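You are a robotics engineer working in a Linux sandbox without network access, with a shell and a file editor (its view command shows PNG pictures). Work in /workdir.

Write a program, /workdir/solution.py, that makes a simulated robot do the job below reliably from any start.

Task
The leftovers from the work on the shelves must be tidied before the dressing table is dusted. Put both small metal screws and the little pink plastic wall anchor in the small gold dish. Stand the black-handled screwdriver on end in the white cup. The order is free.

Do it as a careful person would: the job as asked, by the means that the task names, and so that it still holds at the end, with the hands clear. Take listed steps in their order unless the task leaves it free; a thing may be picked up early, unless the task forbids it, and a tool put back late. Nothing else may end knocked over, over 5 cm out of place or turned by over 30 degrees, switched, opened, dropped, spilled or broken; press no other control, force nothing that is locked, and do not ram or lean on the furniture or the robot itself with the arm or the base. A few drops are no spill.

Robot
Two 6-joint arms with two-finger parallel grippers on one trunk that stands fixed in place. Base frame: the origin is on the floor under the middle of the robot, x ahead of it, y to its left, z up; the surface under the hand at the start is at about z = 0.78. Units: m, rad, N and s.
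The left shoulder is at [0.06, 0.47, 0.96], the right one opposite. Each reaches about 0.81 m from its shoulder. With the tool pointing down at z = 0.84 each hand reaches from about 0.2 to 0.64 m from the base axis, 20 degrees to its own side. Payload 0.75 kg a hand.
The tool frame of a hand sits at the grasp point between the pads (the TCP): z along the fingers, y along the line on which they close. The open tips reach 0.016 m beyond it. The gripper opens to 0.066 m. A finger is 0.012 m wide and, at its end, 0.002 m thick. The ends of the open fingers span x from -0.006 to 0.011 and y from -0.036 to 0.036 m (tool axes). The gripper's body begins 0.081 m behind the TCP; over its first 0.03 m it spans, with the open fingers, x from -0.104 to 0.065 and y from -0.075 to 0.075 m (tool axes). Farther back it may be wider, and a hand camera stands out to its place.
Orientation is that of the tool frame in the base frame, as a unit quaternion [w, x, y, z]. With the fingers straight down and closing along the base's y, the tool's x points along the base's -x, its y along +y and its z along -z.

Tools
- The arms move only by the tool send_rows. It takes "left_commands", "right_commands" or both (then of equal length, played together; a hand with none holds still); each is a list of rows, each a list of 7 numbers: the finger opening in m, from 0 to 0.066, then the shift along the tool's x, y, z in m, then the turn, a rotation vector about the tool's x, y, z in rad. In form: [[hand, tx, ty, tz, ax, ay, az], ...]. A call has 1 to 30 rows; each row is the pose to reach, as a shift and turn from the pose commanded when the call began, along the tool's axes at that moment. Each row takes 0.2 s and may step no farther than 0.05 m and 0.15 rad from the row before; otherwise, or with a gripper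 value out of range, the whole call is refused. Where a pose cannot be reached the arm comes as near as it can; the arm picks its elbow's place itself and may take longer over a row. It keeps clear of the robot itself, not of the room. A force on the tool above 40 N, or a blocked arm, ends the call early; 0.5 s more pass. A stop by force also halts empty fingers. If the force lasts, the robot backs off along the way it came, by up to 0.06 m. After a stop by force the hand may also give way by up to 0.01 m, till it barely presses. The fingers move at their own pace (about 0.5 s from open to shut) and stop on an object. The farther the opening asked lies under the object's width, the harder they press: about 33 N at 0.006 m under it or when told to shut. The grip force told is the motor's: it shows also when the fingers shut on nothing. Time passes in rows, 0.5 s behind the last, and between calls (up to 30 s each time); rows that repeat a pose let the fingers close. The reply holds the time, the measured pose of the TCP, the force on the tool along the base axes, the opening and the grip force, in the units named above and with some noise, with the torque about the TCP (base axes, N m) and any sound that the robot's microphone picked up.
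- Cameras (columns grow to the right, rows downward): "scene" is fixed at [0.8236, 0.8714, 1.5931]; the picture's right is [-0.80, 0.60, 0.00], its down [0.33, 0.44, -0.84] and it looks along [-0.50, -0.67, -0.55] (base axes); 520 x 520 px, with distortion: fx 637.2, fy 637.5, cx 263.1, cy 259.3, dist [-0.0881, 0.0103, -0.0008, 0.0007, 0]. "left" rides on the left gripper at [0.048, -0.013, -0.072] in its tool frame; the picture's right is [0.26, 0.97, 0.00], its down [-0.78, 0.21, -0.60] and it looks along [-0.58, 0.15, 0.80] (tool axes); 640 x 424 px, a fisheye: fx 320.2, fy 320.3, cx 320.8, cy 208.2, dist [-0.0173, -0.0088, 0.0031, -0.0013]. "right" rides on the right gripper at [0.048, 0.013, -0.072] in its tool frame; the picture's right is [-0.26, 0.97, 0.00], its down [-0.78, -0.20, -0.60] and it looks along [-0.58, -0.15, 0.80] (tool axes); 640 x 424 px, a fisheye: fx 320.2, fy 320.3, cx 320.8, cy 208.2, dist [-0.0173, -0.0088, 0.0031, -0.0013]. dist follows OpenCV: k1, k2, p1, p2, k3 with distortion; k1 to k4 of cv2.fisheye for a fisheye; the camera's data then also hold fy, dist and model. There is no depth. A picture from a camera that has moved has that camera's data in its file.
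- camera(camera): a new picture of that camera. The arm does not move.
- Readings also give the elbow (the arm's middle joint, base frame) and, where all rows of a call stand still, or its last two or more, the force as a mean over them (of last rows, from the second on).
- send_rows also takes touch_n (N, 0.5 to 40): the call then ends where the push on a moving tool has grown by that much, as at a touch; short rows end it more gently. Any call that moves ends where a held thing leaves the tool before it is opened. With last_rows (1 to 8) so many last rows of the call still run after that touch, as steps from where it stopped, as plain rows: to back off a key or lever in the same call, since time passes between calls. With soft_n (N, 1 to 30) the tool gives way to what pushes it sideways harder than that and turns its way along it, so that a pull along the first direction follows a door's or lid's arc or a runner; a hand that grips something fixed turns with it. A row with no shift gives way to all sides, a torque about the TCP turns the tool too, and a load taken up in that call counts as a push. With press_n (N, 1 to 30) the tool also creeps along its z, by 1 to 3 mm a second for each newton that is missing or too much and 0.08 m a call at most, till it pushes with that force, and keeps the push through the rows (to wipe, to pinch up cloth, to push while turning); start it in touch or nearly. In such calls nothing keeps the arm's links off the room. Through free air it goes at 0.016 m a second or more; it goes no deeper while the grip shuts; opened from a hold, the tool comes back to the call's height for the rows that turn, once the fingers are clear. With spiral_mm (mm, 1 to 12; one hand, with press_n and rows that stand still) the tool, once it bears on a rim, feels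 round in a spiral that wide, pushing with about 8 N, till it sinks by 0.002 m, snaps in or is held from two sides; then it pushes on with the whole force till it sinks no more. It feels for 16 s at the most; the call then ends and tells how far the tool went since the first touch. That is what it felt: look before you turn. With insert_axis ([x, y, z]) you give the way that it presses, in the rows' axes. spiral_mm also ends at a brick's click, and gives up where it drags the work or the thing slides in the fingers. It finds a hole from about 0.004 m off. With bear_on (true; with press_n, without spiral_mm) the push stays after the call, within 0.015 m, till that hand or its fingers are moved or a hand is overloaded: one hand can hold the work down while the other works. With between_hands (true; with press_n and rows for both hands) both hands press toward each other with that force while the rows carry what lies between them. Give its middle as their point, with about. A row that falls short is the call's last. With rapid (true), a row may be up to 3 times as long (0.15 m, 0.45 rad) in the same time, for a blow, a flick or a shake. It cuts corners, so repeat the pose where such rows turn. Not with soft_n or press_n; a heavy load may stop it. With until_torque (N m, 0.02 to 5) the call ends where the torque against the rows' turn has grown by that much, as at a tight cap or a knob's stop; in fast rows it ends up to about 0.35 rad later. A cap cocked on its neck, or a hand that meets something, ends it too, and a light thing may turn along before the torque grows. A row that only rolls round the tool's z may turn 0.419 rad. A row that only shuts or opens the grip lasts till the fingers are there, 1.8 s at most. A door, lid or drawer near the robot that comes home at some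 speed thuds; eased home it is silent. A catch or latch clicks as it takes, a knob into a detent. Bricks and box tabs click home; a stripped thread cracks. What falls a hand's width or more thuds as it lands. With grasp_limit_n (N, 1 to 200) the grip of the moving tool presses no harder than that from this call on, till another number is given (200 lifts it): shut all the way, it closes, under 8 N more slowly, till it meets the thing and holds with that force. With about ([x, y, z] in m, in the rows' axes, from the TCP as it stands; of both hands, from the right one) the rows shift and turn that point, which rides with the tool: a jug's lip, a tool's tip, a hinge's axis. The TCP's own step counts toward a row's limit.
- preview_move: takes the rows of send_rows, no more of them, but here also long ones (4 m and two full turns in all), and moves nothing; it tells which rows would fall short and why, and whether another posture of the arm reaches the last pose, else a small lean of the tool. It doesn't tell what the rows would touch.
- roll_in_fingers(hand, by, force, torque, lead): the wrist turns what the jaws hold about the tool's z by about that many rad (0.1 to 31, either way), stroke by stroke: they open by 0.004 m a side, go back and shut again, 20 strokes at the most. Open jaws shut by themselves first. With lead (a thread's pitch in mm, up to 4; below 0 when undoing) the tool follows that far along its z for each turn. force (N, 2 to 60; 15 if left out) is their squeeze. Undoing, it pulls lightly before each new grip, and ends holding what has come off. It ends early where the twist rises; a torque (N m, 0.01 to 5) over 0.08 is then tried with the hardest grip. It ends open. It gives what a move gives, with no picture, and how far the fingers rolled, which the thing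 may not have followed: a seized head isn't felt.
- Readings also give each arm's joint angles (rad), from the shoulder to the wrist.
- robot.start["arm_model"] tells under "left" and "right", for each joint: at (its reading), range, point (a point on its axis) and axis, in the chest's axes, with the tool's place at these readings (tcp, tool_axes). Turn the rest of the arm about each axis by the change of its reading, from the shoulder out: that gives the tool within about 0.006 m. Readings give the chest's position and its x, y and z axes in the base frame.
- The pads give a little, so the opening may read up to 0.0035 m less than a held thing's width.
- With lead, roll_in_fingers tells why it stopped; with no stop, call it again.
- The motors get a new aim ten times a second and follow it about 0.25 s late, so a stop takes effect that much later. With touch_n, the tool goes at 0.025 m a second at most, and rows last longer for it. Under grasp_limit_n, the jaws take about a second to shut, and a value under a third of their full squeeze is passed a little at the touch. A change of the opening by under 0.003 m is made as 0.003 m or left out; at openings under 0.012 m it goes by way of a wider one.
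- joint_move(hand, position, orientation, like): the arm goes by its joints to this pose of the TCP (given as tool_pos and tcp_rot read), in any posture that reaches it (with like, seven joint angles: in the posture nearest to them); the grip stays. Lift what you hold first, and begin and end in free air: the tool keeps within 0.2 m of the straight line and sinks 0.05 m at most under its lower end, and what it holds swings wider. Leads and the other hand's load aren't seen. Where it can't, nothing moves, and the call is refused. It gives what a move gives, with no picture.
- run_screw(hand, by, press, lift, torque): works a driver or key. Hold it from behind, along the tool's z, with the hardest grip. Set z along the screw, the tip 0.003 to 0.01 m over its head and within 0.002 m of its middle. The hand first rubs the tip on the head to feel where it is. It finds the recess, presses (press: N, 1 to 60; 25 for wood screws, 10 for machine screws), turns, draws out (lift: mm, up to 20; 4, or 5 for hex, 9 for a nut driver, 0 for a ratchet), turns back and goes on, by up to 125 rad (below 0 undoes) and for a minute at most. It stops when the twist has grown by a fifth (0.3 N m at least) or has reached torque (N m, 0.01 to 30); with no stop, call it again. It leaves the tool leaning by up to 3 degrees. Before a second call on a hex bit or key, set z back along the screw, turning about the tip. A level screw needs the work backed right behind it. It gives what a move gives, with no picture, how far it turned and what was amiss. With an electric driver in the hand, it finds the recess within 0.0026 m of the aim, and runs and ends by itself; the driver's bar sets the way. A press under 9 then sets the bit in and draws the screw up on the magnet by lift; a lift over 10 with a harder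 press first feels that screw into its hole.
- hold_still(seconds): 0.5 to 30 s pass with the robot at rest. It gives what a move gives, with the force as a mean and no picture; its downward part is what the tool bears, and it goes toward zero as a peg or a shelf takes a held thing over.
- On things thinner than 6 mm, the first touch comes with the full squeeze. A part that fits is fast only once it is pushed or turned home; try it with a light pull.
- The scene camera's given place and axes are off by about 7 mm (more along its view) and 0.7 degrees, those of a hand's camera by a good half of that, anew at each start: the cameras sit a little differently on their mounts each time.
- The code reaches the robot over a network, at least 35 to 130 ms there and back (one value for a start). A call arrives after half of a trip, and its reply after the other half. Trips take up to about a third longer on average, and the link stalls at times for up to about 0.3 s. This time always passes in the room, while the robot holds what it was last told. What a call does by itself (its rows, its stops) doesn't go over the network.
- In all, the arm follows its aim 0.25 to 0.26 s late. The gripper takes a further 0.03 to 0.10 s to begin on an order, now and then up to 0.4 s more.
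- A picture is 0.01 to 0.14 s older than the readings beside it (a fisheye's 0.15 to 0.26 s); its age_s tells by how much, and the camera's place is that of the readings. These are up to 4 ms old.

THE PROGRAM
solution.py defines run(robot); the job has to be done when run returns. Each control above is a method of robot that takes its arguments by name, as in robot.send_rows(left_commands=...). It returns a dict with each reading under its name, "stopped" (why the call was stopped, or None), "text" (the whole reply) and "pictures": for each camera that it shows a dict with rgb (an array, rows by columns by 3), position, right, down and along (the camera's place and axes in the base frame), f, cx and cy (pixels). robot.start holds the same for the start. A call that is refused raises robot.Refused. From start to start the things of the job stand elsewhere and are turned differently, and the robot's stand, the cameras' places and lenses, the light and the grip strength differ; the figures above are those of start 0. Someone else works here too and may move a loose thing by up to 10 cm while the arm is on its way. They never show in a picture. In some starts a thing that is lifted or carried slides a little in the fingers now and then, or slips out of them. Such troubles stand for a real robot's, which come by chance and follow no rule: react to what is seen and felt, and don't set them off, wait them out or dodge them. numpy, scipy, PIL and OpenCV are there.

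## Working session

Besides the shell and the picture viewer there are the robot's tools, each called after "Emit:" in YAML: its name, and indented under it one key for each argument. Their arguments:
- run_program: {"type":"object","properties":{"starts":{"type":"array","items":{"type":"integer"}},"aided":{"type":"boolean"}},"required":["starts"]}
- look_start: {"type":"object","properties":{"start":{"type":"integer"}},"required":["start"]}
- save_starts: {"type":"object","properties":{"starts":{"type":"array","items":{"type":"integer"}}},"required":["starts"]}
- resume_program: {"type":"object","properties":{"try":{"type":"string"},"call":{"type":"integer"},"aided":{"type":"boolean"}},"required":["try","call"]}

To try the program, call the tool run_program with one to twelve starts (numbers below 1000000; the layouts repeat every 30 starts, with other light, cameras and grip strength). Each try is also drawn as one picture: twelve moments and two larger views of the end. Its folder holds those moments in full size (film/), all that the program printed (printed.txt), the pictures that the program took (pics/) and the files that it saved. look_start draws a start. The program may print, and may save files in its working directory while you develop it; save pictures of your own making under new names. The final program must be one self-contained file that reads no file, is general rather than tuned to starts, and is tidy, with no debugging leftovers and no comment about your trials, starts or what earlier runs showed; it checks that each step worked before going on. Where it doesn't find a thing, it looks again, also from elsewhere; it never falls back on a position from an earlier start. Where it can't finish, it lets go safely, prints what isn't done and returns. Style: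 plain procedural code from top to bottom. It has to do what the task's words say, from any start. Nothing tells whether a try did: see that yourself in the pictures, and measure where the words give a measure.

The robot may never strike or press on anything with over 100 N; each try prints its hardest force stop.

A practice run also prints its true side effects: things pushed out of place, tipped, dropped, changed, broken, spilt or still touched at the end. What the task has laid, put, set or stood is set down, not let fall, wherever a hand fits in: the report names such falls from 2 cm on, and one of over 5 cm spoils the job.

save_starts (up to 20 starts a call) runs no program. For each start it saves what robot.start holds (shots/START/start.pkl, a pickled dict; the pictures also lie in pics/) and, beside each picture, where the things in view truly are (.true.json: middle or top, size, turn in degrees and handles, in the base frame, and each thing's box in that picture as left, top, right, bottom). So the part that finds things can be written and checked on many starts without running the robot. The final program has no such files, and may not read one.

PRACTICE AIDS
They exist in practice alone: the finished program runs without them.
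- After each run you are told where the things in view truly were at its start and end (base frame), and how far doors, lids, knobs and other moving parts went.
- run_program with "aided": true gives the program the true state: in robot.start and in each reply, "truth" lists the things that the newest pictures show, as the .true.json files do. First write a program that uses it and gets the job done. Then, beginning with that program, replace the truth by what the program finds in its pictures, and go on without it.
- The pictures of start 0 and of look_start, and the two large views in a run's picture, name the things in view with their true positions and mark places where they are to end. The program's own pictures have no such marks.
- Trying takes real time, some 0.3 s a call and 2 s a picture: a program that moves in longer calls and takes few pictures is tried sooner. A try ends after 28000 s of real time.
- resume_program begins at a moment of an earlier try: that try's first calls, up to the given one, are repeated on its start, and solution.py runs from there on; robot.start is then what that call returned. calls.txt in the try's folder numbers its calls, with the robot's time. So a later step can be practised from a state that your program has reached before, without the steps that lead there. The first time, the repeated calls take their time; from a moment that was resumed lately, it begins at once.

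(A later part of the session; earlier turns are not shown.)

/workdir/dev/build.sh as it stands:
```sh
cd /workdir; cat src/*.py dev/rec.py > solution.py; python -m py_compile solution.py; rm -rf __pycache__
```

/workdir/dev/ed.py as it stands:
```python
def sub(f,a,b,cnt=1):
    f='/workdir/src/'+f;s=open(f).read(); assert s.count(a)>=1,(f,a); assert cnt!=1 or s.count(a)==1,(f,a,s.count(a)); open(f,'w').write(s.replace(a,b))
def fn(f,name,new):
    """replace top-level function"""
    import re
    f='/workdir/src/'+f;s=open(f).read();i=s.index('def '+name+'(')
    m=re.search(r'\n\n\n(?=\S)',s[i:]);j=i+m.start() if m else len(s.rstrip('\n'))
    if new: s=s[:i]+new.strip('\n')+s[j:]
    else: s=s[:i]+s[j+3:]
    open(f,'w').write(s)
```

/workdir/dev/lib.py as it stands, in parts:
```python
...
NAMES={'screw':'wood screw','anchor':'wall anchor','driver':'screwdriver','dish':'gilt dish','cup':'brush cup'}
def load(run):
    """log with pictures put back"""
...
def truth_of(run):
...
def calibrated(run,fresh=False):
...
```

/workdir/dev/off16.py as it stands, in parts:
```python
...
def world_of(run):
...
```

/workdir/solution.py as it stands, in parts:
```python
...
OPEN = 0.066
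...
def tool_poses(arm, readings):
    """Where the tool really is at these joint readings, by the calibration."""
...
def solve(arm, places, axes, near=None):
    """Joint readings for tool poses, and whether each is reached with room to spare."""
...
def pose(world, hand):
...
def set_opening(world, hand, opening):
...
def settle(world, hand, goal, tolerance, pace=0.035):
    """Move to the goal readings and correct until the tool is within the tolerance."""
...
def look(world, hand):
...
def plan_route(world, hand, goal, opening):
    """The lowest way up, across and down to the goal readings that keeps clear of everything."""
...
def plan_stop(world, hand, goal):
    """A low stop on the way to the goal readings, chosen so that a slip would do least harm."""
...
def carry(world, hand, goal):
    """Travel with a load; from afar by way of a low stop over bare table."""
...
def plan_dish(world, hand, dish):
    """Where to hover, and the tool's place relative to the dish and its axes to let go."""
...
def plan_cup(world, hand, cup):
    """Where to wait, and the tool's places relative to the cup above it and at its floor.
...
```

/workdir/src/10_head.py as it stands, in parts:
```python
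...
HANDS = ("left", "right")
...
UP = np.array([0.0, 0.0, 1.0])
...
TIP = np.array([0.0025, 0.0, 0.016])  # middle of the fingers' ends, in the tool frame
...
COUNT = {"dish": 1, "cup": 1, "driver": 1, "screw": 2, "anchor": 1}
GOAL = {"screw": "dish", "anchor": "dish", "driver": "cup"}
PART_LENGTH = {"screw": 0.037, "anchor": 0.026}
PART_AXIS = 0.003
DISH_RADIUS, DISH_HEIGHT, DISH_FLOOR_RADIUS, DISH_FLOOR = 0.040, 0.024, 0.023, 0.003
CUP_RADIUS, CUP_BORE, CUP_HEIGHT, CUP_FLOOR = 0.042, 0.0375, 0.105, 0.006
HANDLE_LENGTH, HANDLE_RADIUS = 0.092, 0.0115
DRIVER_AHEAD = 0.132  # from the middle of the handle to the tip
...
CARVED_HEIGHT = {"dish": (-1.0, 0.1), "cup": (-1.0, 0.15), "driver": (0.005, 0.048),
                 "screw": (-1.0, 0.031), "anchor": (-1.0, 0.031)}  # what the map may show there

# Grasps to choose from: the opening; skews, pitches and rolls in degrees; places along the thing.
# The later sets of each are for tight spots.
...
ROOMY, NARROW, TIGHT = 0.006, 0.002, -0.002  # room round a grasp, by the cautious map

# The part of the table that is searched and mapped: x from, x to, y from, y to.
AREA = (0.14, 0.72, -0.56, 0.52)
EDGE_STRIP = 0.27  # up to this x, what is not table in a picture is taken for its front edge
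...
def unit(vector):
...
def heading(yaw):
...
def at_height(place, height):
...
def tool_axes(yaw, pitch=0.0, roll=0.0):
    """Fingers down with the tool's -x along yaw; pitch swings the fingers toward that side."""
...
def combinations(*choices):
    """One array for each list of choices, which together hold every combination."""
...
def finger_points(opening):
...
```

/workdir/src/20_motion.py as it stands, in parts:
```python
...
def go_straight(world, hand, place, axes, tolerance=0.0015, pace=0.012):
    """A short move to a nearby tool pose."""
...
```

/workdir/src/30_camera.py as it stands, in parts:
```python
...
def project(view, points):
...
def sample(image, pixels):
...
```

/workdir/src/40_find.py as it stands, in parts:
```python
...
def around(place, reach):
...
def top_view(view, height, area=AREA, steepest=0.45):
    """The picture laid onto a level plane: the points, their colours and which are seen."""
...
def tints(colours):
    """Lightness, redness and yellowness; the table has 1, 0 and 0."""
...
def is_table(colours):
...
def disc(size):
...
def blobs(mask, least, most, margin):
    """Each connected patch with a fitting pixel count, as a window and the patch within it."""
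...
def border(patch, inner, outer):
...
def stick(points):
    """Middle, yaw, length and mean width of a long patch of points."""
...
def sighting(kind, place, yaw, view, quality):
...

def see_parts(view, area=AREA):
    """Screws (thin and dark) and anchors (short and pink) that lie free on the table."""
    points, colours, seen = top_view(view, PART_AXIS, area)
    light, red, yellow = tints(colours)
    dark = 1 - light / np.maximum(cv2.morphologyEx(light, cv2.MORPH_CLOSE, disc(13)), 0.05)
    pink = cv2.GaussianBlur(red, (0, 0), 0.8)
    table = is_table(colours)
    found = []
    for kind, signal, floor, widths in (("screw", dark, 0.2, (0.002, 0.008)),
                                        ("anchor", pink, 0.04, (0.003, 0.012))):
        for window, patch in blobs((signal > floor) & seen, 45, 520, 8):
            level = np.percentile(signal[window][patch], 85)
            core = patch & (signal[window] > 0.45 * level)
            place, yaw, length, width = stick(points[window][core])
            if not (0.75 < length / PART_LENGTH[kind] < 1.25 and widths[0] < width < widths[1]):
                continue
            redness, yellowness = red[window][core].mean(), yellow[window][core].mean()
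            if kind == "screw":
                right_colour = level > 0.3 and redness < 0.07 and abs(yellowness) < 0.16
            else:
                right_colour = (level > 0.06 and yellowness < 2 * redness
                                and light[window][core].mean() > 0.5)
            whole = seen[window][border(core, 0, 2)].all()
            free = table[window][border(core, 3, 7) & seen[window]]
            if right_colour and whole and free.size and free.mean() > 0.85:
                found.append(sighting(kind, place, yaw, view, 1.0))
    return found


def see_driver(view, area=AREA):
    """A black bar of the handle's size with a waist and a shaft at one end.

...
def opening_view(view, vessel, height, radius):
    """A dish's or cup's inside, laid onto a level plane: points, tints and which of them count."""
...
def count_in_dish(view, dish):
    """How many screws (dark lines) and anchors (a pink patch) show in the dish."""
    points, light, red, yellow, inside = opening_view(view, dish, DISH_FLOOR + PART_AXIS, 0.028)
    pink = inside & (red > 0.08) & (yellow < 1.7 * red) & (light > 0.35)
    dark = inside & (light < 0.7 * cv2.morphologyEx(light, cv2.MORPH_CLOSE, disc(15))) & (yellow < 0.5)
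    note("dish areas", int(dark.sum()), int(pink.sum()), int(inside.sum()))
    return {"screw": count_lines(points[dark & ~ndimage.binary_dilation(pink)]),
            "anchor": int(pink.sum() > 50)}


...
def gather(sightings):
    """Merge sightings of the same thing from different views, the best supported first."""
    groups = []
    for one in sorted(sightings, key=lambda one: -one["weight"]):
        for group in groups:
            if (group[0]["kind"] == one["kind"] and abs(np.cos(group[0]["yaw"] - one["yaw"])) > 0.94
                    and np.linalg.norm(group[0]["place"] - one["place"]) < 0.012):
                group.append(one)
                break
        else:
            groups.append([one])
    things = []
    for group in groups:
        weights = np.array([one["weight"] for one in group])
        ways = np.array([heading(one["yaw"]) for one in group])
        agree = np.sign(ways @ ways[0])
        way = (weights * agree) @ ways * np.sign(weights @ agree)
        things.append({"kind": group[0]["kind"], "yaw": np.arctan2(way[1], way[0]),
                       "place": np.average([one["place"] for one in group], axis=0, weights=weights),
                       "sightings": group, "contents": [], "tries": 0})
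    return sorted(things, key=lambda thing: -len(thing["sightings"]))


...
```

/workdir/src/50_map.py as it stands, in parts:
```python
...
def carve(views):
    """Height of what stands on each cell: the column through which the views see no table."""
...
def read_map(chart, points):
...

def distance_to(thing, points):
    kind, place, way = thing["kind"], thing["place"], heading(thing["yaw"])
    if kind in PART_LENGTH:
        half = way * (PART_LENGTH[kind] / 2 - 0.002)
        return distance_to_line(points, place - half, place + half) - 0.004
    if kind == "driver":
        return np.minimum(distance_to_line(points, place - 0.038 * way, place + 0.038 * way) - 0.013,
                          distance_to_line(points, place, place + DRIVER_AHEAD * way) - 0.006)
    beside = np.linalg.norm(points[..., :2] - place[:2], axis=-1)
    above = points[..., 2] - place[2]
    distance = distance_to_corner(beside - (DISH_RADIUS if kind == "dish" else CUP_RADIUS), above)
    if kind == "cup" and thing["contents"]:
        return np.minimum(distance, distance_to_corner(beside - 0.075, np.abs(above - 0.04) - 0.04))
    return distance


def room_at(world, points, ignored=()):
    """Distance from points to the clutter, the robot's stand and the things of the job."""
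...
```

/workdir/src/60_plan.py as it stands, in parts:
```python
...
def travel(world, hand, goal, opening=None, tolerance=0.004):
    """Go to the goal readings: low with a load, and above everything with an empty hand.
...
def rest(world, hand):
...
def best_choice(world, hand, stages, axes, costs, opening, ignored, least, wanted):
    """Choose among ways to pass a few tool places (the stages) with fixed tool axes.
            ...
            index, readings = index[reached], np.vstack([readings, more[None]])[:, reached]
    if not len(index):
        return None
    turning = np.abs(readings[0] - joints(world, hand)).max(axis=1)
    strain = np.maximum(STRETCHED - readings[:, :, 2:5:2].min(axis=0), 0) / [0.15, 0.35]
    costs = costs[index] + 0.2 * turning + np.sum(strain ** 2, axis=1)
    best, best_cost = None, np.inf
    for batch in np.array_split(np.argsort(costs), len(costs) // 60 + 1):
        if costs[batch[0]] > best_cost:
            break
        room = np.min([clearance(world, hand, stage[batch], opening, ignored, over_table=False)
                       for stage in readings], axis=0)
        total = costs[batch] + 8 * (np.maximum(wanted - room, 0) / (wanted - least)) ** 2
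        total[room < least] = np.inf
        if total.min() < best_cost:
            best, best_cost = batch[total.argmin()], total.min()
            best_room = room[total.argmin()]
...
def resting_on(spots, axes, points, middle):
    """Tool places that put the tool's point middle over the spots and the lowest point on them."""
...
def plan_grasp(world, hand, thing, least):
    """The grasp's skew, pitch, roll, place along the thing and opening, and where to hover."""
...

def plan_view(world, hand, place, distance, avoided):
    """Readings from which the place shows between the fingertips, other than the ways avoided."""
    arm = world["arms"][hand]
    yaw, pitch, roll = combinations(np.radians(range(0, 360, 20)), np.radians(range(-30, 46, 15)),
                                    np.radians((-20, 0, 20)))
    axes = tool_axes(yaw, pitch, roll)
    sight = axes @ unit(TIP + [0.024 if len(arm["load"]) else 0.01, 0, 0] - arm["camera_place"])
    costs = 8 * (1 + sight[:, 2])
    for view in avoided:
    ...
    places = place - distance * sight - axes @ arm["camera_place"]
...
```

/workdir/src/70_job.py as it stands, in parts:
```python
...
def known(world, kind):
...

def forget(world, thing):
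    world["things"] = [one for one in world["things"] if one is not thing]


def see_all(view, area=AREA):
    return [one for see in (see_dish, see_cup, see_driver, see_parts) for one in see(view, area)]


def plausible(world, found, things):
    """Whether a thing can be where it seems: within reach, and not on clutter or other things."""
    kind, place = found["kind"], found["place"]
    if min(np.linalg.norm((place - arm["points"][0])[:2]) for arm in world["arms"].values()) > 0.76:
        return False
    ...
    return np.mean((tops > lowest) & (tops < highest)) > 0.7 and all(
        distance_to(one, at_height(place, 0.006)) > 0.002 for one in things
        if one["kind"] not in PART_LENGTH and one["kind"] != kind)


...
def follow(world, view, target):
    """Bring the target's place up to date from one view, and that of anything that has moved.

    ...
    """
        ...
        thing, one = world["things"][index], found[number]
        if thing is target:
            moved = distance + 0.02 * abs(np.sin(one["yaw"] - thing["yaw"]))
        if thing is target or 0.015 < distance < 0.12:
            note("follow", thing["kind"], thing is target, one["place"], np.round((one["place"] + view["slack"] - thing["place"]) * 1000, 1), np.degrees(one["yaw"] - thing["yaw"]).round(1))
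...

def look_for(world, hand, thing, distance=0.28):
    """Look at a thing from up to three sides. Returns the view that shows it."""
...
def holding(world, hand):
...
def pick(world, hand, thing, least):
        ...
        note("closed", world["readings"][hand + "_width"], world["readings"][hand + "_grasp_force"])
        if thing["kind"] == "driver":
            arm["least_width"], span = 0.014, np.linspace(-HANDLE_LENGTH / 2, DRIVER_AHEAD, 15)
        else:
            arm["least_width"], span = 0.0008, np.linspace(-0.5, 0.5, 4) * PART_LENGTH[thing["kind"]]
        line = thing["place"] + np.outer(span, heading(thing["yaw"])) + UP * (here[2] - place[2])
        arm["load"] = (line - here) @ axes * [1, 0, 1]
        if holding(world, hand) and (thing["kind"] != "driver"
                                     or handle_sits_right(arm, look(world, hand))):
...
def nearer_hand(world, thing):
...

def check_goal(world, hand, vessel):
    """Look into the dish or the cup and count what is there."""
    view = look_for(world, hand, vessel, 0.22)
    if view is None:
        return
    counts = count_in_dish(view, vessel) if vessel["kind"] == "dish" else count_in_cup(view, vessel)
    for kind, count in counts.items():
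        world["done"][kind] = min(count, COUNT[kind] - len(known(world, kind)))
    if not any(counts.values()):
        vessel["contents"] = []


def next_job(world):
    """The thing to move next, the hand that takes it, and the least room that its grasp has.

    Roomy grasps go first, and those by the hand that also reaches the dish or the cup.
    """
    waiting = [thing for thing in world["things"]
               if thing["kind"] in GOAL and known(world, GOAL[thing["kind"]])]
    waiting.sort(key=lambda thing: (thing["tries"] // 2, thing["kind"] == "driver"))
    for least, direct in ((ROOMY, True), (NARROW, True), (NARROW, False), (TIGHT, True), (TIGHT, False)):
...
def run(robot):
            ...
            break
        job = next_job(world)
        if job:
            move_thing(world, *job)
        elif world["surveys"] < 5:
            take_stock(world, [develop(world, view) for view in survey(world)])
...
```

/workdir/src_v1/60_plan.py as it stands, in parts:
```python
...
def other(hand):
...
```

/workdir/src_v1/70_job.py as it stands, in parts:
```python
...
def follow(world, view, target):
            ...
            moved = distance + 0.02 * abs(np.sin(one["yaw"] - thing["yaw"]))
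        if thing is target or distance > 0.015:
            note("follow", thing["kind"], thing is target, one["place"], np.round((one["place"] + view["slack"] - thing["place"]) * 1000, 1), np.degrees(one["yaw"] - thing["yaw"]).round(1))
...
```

View /workdir/view/a.png

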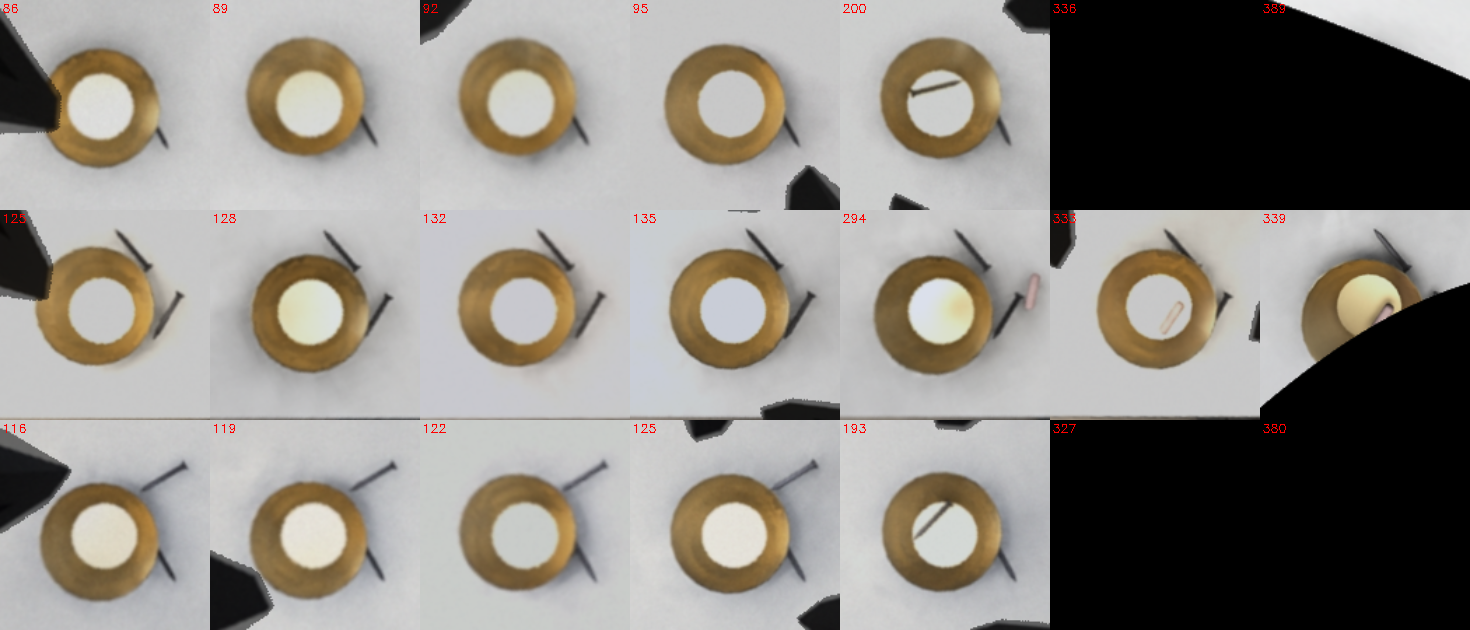

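```bash
cd /workdir && python - <<'E'
exec(open('dev/ed.py').read())
sub('60_plan.py','''def plan_view(''','''def plan_push(world, hand, vessel, thing):
    """Where to hover, and the tool's places and axes that slide a vessel away from a thing.

    The fingers push low and a little apart, so that the vessel neither tips nor turns aside.
    """
    height, pitches = (0.03, (45, 55)) if vessel["kind"] == "cup" else (0.013, (-12, 0, 12))
    yaw, length, side, pitch = combinations(np.radians(range(0, 360, 15)), (0.015, 0.025, 0.035),
                                            (1, -1), np.radians(pitches))
    ways, middle = heading(yaw), at_height(vessel["place"], 0.006)
    goals = middle + length[:, None] * ways
    gain = distance_to(thing, goals) - distance_to(thing, middle)
    allowed = ((gain > 0.008) & (read_map(world["bare"], goals) > CUP_RADIUS + 0.005)
               & (room_at(world, goals, [vessel]) > CUP_RADIUS + 0.002)
               & (np.linalg.norm(vessel["pushed"] + goals - middle, axis=1) < PUSH_LIMIT))
    axes = tool_axes(yaw + np.pi * (side < 0), side * pitch)
    first = resting_on(at_height(middle, height) - 0.058 * ways, axes, finger_points(PUSH_OPENING), TIP)
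    last = first + (length[:, None] + 0.013) * ways
    stages = [first - 0.05 * axes[:, :, 2], first, last]
    costs = np.where(allowed, (0.035 - gain) / 0.003 + (side < 0), np.inf)
    choice = best_choice(world, hand, stages, axes, costs, PUSH_OPENING, [vessel], NARROW, 0.005)
    if choice:
        note("push", hand, vessel["kind"], np.degrees([yaw[choice[0]], pitch[choice[0]]]), gain[choice[0]])
        return choice[1][0], first[choice[0]], last[choice[0]], axes[choice[0]]


def plan_view(''')
sub('60_plan.py','''        if costs[batch[0]] > best_cost:''','''        if costs[batch[0]] >= best_cost:''')
sub('10_head.py','''
# The part of the table''','''PUSH_OPENING, PUSH_LIMIT = 0.03, 0.04  # to slide the dish or the cup aside, and by how much in all

# The part of the table''')
sub('40_find.py','''"sightings": group, "contents": [], "tries": 0})''','''"sightings": group, "contents": [], "tries": 0, "pushed": np.zeros(3)})''')
sub('50_map.py','''def distance_to(thing, points):''','''def spine(thing):
    """Points along a screw, the anchor or the screwdriver, from one end to the other."""
    if thing["kind"] == "driver":
        span = np.linspace(-HANDLE_LENGTH / 2, DRIVER_AHEAD, 15)
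    else:
        span = np.linspace(-0.5, 0.5, 4) * PART_LENGTH[thing["kind"]]
    return thing["place"] + np.outer(span, heading(thing["yaw"]))


def distance_to(thing, points):''')
sub('70_job.py','''        if thing["kind"] == "driver":
            arm["least_width"], span = 0.014, np.linspace(-HANDLE_LENGTH / 2, DRIVER_AHEAD, 15)
        else:
            arm["least_width"], span = 0.0008, np.linspace(-0.5, 0.5, 4) * PART_LENGTH[thing["kind"]]
        line = thing["place"] + np.outer(span, heading(thing["yaw"])) + UP * (here[2] - place[2])
        arm["load"] = (line - here) @ axes * [1, 0, 1]
''','''        arm["least_width"] = 0.014 if thing["kind"] == "driver" else 0.0008
        arm["load"] = (spine(thing) - np.r_[here[:2], place[2]]) @ axes * [1, 0, 1]
''')
sub('70_job.py','''        if thing is target:
            moved =''','''        if distance > (0.16 if thing is target else 0.12):
            continue
        if thing is target:
            moved =''')
sub('70_job.py','if thing is target or 0.015 < distance < 0.12:','if thing is target or distance > 0.015:')
sub('70_job.py','''def next_job(world):''','''def make_room(world):
    """Slide the dish or the cup a little away from a thing that lies too close to it to be taken."""
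    for thing, vessel in itertools.permutations(world["things"], 2):
        if thing["kind"] not in GOAL or vessel["kind"] in GOAL or "driver" in vessel["contents"]:
            continue
        gap = distance_to(vessel, spine(thing)).min()
        if gap > 0.05 or gap > 0.008 and any(plan_grasp(world, hand, thing, NARROW) for hand in HANDS):
            continue
        hand = nearer_hand(world, vessel)
        if not (plan_push(world, hand, vessel, thing) and rest(world, other(hand))
                and look_for(world, hand, vessel, 0.22)):
            continue
        before, plan = vessel["place"], plan_push(world, hand, vessel, thing)
        if plan is None or not travel(world, hand, plan[0], PUSH_OPENING):
            continue
        _, first, last, axes = plan
        if go_straight(world, hand, first, axes, 0.002):
            go_straight(world, hand, (first + last) / 2, axes, 0.002, 0.004)
            go_straight(world, hand, last, axes, 0.002, 0.004)
            vessel["place"] = before + unit(last - first) * (np.linalg.norm(last - first) - 0.013)
            go_straight(world, hand, (first + last) / 2 - 0.02 * axes[:, 2], axes, 0.005)
        look_for(world, hand, vessel, 0.22)
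        vessel["pushed"] = vessel["pushed"] + vessel["place"] - before
        note("pushed", (vessel["place"] - before) * 1000)
        if look_for(world, hand, thing, 0.24) is None:
            forget(world, thing)
        return True
    return False


def next_job(world):''')
sub('70_job.py','''        forget(world, thing)
        check_goal(world, hand, vessel)


def left_to_do''','''        forget(world, thing)
        check_goal(world, hand, vessel)
        beside = (thing["place"] - vessel["place"]) * [1, 1, 0]
        missing = world["done"][kind] + len(known(world, kind)) < COUNT[kind]
        if missing and kind in PART_LENGTH and np.linalg.norm(beside) < 2 * DISH_RADIUS:
            # It has likely rolled under the dish's rim.
            thing["place"] = at_height(vessel["place"] + DISH_RADIUS * unit(beside), PART_AXIS)
            thing["yaw"] = np.arctan2(beside[1], beside[0]) + np.pi / 2
            world["things"].append(thing)


def left_to_do''')
sub('70_job.py','''        job = next_job(world)
''','''        if make_room(world):
            continue
        job = next_job(world)
''')
sub('70_job.py','world["surveys"] < 5','world["surveys"] < 4')
fn('40_find.py','see_parts','''
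def see_parts(view, area=AREA):
    """Screws (thin and dark) and anchors (short and pink) that lie on the table."""
    points, colours, seen = top_view(view, PART_AXIS, area)
    light, red, yellow = tints(colours)
    dark = 1 - light / np.maximum(cv2.morphologyEx(light, cv2.MORPH_CLOSE, disc(13)), 0.05)
    grey = dark * (np.abs(yellow) < 0.2)
    pink = cv2.GaussianBlur(red, (0, 0), 0.8)
    table = is_table(colours)
    found = []
    for kind, signal, floor in (("screw", dark, 0.2), ("screw", grey, 0.36), ("anchor", pink, 0.04),
                                ("anchor", pink * (yellow < 2.5 * red), 0.05)):
        for window, patch in blobs((signal > floor) & seen, 45, 520, 8):
            level = np.percentile(signal[window][patch], 85)
            core = patch & (signal[window] > 0.45 * level)
            place, yaw, length, width = stick(points[window][core])
            if (not 0.75 < length / PART_LENGTH[kind] < 1.25
                    or any(np.linalg.norm(one["place"] - place) < 0.006 for one in found)):
                continue
            redness, yellowness = red[window][core].mean(), yellow[window][core].mean()
            if kind == "screw":
                fits = 0.002 < width < 0.008 and level > 0.3 and redness < 0.07 and abs(yellowness) < 0.16
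            else:
                fits = (0.003 < width < 0.012 and level > 0.06 and yellowness < 2 * redness
                        and light[window][core].mean() > 0.5)
            whole = seen[window][border(core, 0, 2)].all()
            free = table[window][border(core, 3, 7) & seen[window]]
            if fits and whole and free.size and free.mean() > 0.7:
                found.append(sighting(kind, place, yaw, view, free.mean() ** 4))
    return found
''')
E
cat > dev/off25.py <<'E'
exec(open('/workdir/dev/lib.py').read())
def note(*a): pass
for run in sys.argv[1:]:
    w,V,L=calibrated(run);f=f'/workdir/runs/{run}/tops.npy'
    if not os.path.exists(f): np.save(f,carve(V[:16]))
    w['tops']=np.load(f);T=truth_of(run)
    drv=[t for t in T if t['name']=='screwdriver'][0]
    G=gather([o for v in V[:16] for see in (see_parts,see_driver) for o in see(v)])
    things=[g for g in G if g['kind']=='driver' and plausible(w,g,[])][:1];out=[]
    for g in G:
        if g['kind']=='driver': continue
        e=min(np.linalg.norm(np.array(t['centre'][:2])-g['place'][:2]) for t in T if NAMES[g['kind']] in t['name'])
        if e<0.01: out.append(g['kind'][0]+str(len(g['sightings'])))
        elif plausible(w,g,things): out.append('PH-%s%d%s'%(g['kind'][0],len(g['sightings']),np.round(g['place'][:2]*1000).astype(int).tolist()))
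    print(run,*out,flush=True)
E
(python dev/off25.py 009_start{60,61,62,63,64,65} 010_start{66,67,68,70,71} 013_start{86,87} > /tmp/a.txt 2>&1 &
python dev/off25.py 010_start{72,73,74,75,76,77,78} 011_start{79,80,81,82} 013_start{88,89} > /tmp/b.txt 2>&1; wait); cat /tmp/a.txt /tmp/b.txt
```

```text
009_start60 s9 a9 s4 PH-s1[510, -480] PH-s1[510, -501] PH-s1[668, -137] PH-s1[647, -408]
009_start61 s11 s9 a7 PH-s1[551, -479] PH-s1[551, -546] PH-s1[254, -518]
009_start62 s9 s9 a4 PH-s1[541, -407]
009_start63 s11 s7 a6 PH-s1[450, 49] PH-s1[394, -149] PH-s1[256, -518] PH-s1[555, -473]
009_start64 s10 s9 a7 PH-s1[506, -530] PH-s1[672, -189]
009_start65 s7 a7 s7 PH-s1[661, -457] PH-s1[700, -457] PH-s1[665, -189]
010_start66 a8 s6 s4 PH-s3[666, -133] PH-s1[578, -407] PH-s1[617, -14]
010_start67 s7 a7 s7 PH-s2[660, -139] PH-s1[502, -430] PH-s1[503, -482]
010_start68 a9 s7 s7 PH-s1[248, -403]
010_start70 a10 s9 s7 PH-s1[664, -232]
010_start71 a10 s10 s8 PH-s1[675, -509]
013_start86 s10 s8 a8 PH-s1[230, -138] PH-s1[208, 506]
013_start87 s9 s8 a8 PH-s1[675, -462] PH-s1[637, -467]
010_start72 s11 s8 a7 PH-s1[589, -403] PH-s1[508, -446] PH-s1[660, -128]
010_start73 s11 a8 s6 PH-s3[668, -131] PH-s1[510, -428] PH-s1[510, -473] PH-s1[630, -407]
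010_start74 s10 s8 a8 PH-s1[207, 373] PH-s1[206, 334] PH-s1[653, -187] PH-s1[611, -456]
010_start75 s9 s5 a5 PH-s1[666, -189]
010_start76 s7 s7 a6 PH-s1[262, -519] PH-s1[262, 498]
010_start77 a10 s10 s6 PH-s2[659, -140] PH-s1[503, -427] PH-s1[561, -413]
010_start78 s11 a8 s7 PH-s1[512, -475] PH-s1[675, -184]
011_start79 s10 s7 a6 PH-s1[492, -132] PH-s1[247, -140]
011_start80 s8 a7 s4 PH-s2[663, -187] PH-s1[269, -56] PH-s1[668, -457]
011_start81 s9 a8 s7 PH-s1[603, -414]
011_start82 a8 s5 s5 PH-s1[663, -142] PH-s1[614, -18]
013_start88 a8 s8 s4 PH-s1[590, -463]
013_start89 s11 s7 a7 PH-s1[545, -470] PH-s1[596, -460] PH-s1[700, -188]
```

```bash
cd /workdir && cat > dev/off26.py <<'E'
import sys;A=sys.argv[1:];sys.argv=sys.argv[:1]
exec(open('/workdir/dev/off16.py').read())
def note(*a): pass
ims=[]
for run in A:
    w,V,L=world_of(run);T=truth_of(run);out=[]
    for v in V[:16]:
      for g in see_parts(v):
        e=min(np.linalg.norm(np.array(t['centre'][:2])-g['place'][:2]) for t in T if NAMES[g['kind']] in t['name'])
        if e>0.02 and plausible(w,g,w['things']) and abs(g['place'][1])<0.38:
            b=read_map(w['bare'],spine(g));out.append('%s%s b%d/%d'%(g['kind'][0],np.round(g['place'][:2]*1000).astype(int).tolist(),b.mean()*1000,b.max()*1000))
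            _,col,seen=top_view(v,PART_AXIS,around(g['place'],0.04))
            ims.append(cv2.resize((np.clip(col*200,0,255)*(0.5+0.5*seen[...,None])).astype(np.uint8)[...,::-1][:80,:80][::-1,::-1].copy(),None,fx=1.25,fy=1.25))
    if out: print(run[4:],*out,flush=True)
while len(ims)%14: ims.append(0*ims[0])
cv2.imwrite('view/%s.png'%A[0],np.vstack([np.hstack(ims[i:i+14]) for i in range(0,len(ims),14)]))
E
rm -f runs/*/things.pkl; (python dev/off26.py 009_start{60,61,62,63,64,65} 010_start{66,67,68,70,71} 013_start{86,87} > /tmp/a.txt 2>&1 &
python dev/off26.py 010_start{72,73,74,75,76,77,78} 011_start{79,80,81,82} 013_start{88,89} > /tmp/b.txt 2>&1; wait); cat /tmp/a.txt /tmp/b.txt; python -c "
import cv2,numpy as np
cv2.imwrite('view/a.png',np.vstack([cv2.imread('view/009_start60.png'),cv2.imread('view/010_start72.png')]))"
```

```text
start60 s[668, -137] b7/20
start63 s[450, 49] b130/141
start64 s[672, -189] b7/17
start65 s[665, -189] b8/23
start66 s[478, -130] b30/48 s[665, -135] b10/24 s[667, -131] b11/23 s[665, -131] b10/24
start67 s[661, -140] b6/19 s[659, -137] b5/17
start70 s[664, -232] b6/18
start86 s[230, -138] b20/37
start72 s[660, -128] b2/9
start73 s[663, -136] b8/21 s[670, -133] b9/19 s[669, -127] b10/20
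start74 s[206, 334] b9/10 s[207, 373] b11/18 s[653, -187] b2/11
start75 s[666, -189] b9/23
start77 s[662, -142] b7/20
start78 s[675, -184] b11/21
start79 s[492, -132] b55/73
start80 s[269, -56] b61/79 s[660, -188] b16/29 s[232, -64] b26/43 s[666, -187] b17/27
start82 s[663, -142] b16/26
```

View /workdir/view/a.png

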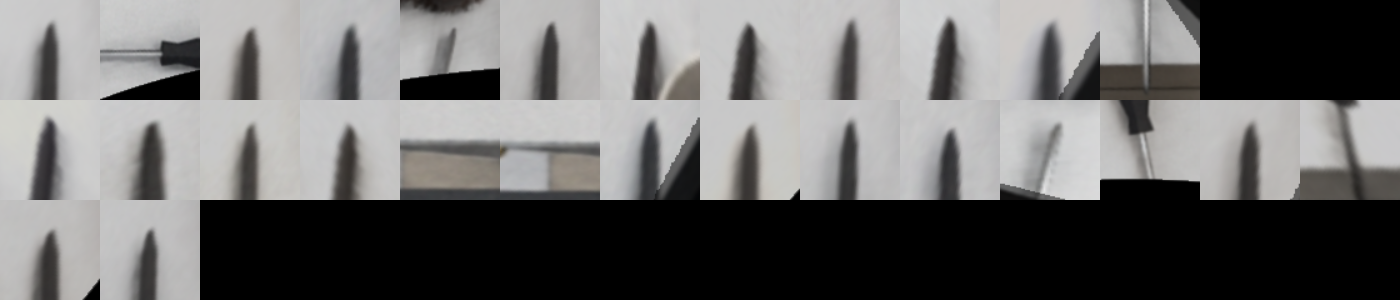

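```bash
cd /workdir && python - <<'E'
exec(open('dev/ed.py').read())
sub('40_find.py','''            if kind == "screw":
                fits = 0.002 < width < 0.008 and level > 0.3 and redness < 0.07 and abs(yellowness) < 0.16
''','''            if kind == "screw":
                beyond = np.outer([-1, 1], length / 2 + np.arange(0.003, 0.009, 0.001))
                ends = tints(sample(view["colours"], project(view, place + beyond[..., None] * heading(yaw))))
                goes_on = ((ends[0] < 0.55) & (np.abs(ends[2]) < 0.2)).mean(axis=1).max() > 0.5
                fits = (0.002 < width < 0.008 and level > 0.3 and redness < 0.07
                        and abs(yellowness) < 0.16 and not goes_on)
''')
sub('70_job.py','''        distance_to(one, at_height(place, 0.006)) > 0.002 for one in things
        if one["kind"] not in PART_LENGTH and one["kind"] != kind)''','''        distance_to(one, at_height(place, 0.006)) > KEEP_OFF[one["kind"]] for one in things
        if one["kind"] in KEEP_OFF and one["kind"] != kind)''')
sub('10_head.py','''# what the map may show there
''','''# what the map may show there
KEEP_OFF = {"dish": -0.005, "cup": 0.002, "driver": 0.01}  # what is seen nearer is part of these
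''')
E
rm -f runs/*/things.pkl; (python dev/off26.py 009_start{60,61,62,63,64,65} 010_start{66,67,68,70,71} 013_start{86,87} > /tmp/a.txt 2>&1 &
python dev/off26.py 010_start{72,73,74,75,76,77,78} 011_start{79,80,81,82} 013_start{88,89} > /tmp/b.txt 2>&1; wait); cat /tmp/a.txt /tmp/b.txt | grep -v "^ \|Trace"; python - <<'E'
import pickle,glob
for f in sorted(glob.glob('/workdir/runs/*/things.pkl')):
    print(f.split('start')[1][:2],''.join(str(min(t['sightings'],9)) for t in pickle.load(open(f,'rb'))),end=' | ')
exec(open('/workdir/dev/lib.py').read())
def note(*a): pass
print()
for run,calls,c in (('012_start84',range(294,319),(0.544,0.271)),('013_start88',(125,128,132,135,294,333,339),(0.344,0.276)),('013_start89',(116,119,122,125,193),(0.359,0.301))):
    w,V,L=calibrated(run)
    print(run,[[(o['kind'][0],*np.round(o['place'][:2]*1000).astype(int).tolist()) for o in see_parts(v,around(c,0.1))] for v in V if v['call'] in calls])
E
```

```text
ValueError: need at least one array to concatenate
ValueError: need at least one array to concatenate
60 957849 | 61 546997 | 62 657994 | 63 767976 | 64 843997 | 65 769777 | 66 884648 | 67 946777 | 68 967779 | 70 645979 | 71 847989 | 72 647987 | 73 638968 | 74 948988 | 75 946955 | 76 789776 | 77 855969 | 78 646978 | 79 846976 | 80 837847 | 81 475978 | 82 659558 | 86 735988 | 87 777988 | 88 859848 | 89 855977 | 
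012_start84 [[('s', 545, 272)], [('s', 545, 272)], [], [('s', 544, 273)], [('s', 544, 273)], [], [('s', 545, 271)], [('s', 545, 272)], [('s', 545, 273)]]
013_start88 [[('s', 343, 232), ('s', 390, 255)], [('s', 343, 231), ('s', 389, 257)], [('s', 344, 230), ('s', 390, 254)], [('s', 390, 255), ('s', 343, 230)], [('s', 390, 257), ('s', 343, 231), ('a', 360, 213)], [('a', 341, 263)], []]
013_start89 [[('s', 392, 258)], [('s', 393, 259)], [('s', 332, 259), ('s', 393, 257)], [('s', 393, 257)], []]
```

```bash
cd /workdir && python - <<'E'
exec(open('/workdir/dev/lib.py').read())
def note(*a): pass
import re
res={0:[],1:[]}
for run in sorted(os.listdir('runs')):
    if run[:3] not in('011','012','013'): continue
    w,V,L=calibrated(run);N=open(f'runs/{run}/notes.txt').read().splitlines()
    for i,l in enumerate(N):
        if 'dish areas' not in l: continue
        call=int(l.split()[0]);v=[v for v in V if v['call']==call][0]
        p=[x for x in N[:i] if 'follow dish' in x][-1];p=np.array([float(x) for x in re.findall(r'\[([^\]]*)\]',p)[0].split()])
        tr=[t for t in L[call][2].get('truth',[]) if 'anchor' in t['name']]
        has=int(bool(tr) and np.linalg.norm(np.array(tr[0]['centre'][:2])-p[:2])<0.03)
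        _,light,red,yellow,inside=opening_view(v,{'place':p},DISH_FLOOR+PART_AXIS,0.028)
        res[has].append([int((inside&(red>t)&(yellow<k*red)&(light>0.35)).sum()) for t,k in((0.08,1.7),(0.05,1.7),(0.04,1.7),(0.05,2.0),(0.03,1.5))])
print('without: max',np.max(res[0],axis=0),len(res[0]));print('with: two lowest',np.sort(res[1],axis=0)[:2].tolist(),len(res[1]))
E
```

```text
without: max [ 4 10 25 21 34] 20
with: two lowest [[10, 10, 10, 72, 0], [124, 126, 126, 146, 105]] 34
```

```bash
cd /workdir && python - <<'E'
exec(open('dev/ed.py').read())
sub('40_find.py','(red > 0.08) & (yellow < 1.7 * red)','(red > 0.05) & (yellow < 2 * red)')
fn('70_job.py','look_for','''
def look_for(world, hand, thing, distance=0.28, earlier=()):
    """Look at a thing from up to three new sides. Returns the view that shows it."""
    views = list(earlier)
    for _ in range(3):
        goal = plan_view(world, hand, thing["place"], distance, views)
        opening = None if len(world["arms"][hand]["load"]) else OPEN
        if goal is None or not travel(world, hand, goal, opening, 0.02):
            return None
        views.append(look(world, hand))
        if follow(world, views[-1], thing) is not None:
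            return views[-1]
        distance += 0.03
''')
fn('70_job.py','check_goal','''
def check_goal(world, hand, vessel):
    """Count what is in the dish or the cup; look from another side if something is missing."""
    count = count_in_dish if vessel["kind"] == "dish" else count_in_cup
    expected = {kind: COUNT[kind] - len(known(world, kind))
                for kind in GOAL if GOAL[kind] == vessel["kind"]}
    views, counts = [], dict.fromkeys(expected, 0)
    for _ in range(2):
        view = look_for(world, hand, vessel, 0.22, views)
        if view is None:
            break
        views.append(view)
        for kind, number in count(view, vessel).items():
            counts[kind] = max(counts[kind], min(number, expected[kind]))
        world["done"].update(counts)
        if counts == expected:
            break
    if views and not any(counts.values()):
        vessel["contents"] = []
''')
E
sh dev/build.sh; cat >> solution.py <<'E'
# forced drops at the rim and on the driver's way
_rng=np.random.default_rng(int(_time.time()*1000)%100000)
_put=put_in_dish;_did=set()
def put_in_dish(world,hand,dish):
    k=sum(world['done'].values())
    if k in _did or k==1: return _put(world,hand,dish)
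    _did.add(k)
    plan=plan_dish(world,hand,dish);arm=world['arms'][hand]
    p,R=(v[0] for v in tool_poses(arm,plan[0]));here=pose(world,hand)[0]
    u=unit((here-dish['place'])*[1,1,0]);mid=(R@arm['load'].mean(axis=0))*[1,1,0]
    p=np.r_[dish['place'][:2],p[2]]+u*_rng.uniform(0.04,0.047)-mid
    carry(world,hand,solve(arm,p,R,plan[0])[0][0]);note('FORCED drop',holding(world,hand))
    set_opening(world,hand,0.02);set_opening(world,hand,0.0);return False
_st=stand_in_cup
def stand_in_cup(world,hand,cup):
    if 'd' in _did: return _st(world,hand,cup)
    _did.add('d');goal=plan_cup(world,hand,cup)[0];stop=plan_stop(world,hand,goal)
    if stop is not None: travel(world,hand,stop,tolerance=0.012)
    up,over,goal=plan_route(world,hand,goal,0.023);settle(world,hand,up,0.007,0.02);f=_rng.uniform(0.2,0.85)
    settle(world,hand,up+f*(over-up),0.007,0.025);note('FORCED drop',f)
    set_opening(world,hand,0.05);set_opening(world,hand,0.0);return False
E
```

```text
(no output)
```

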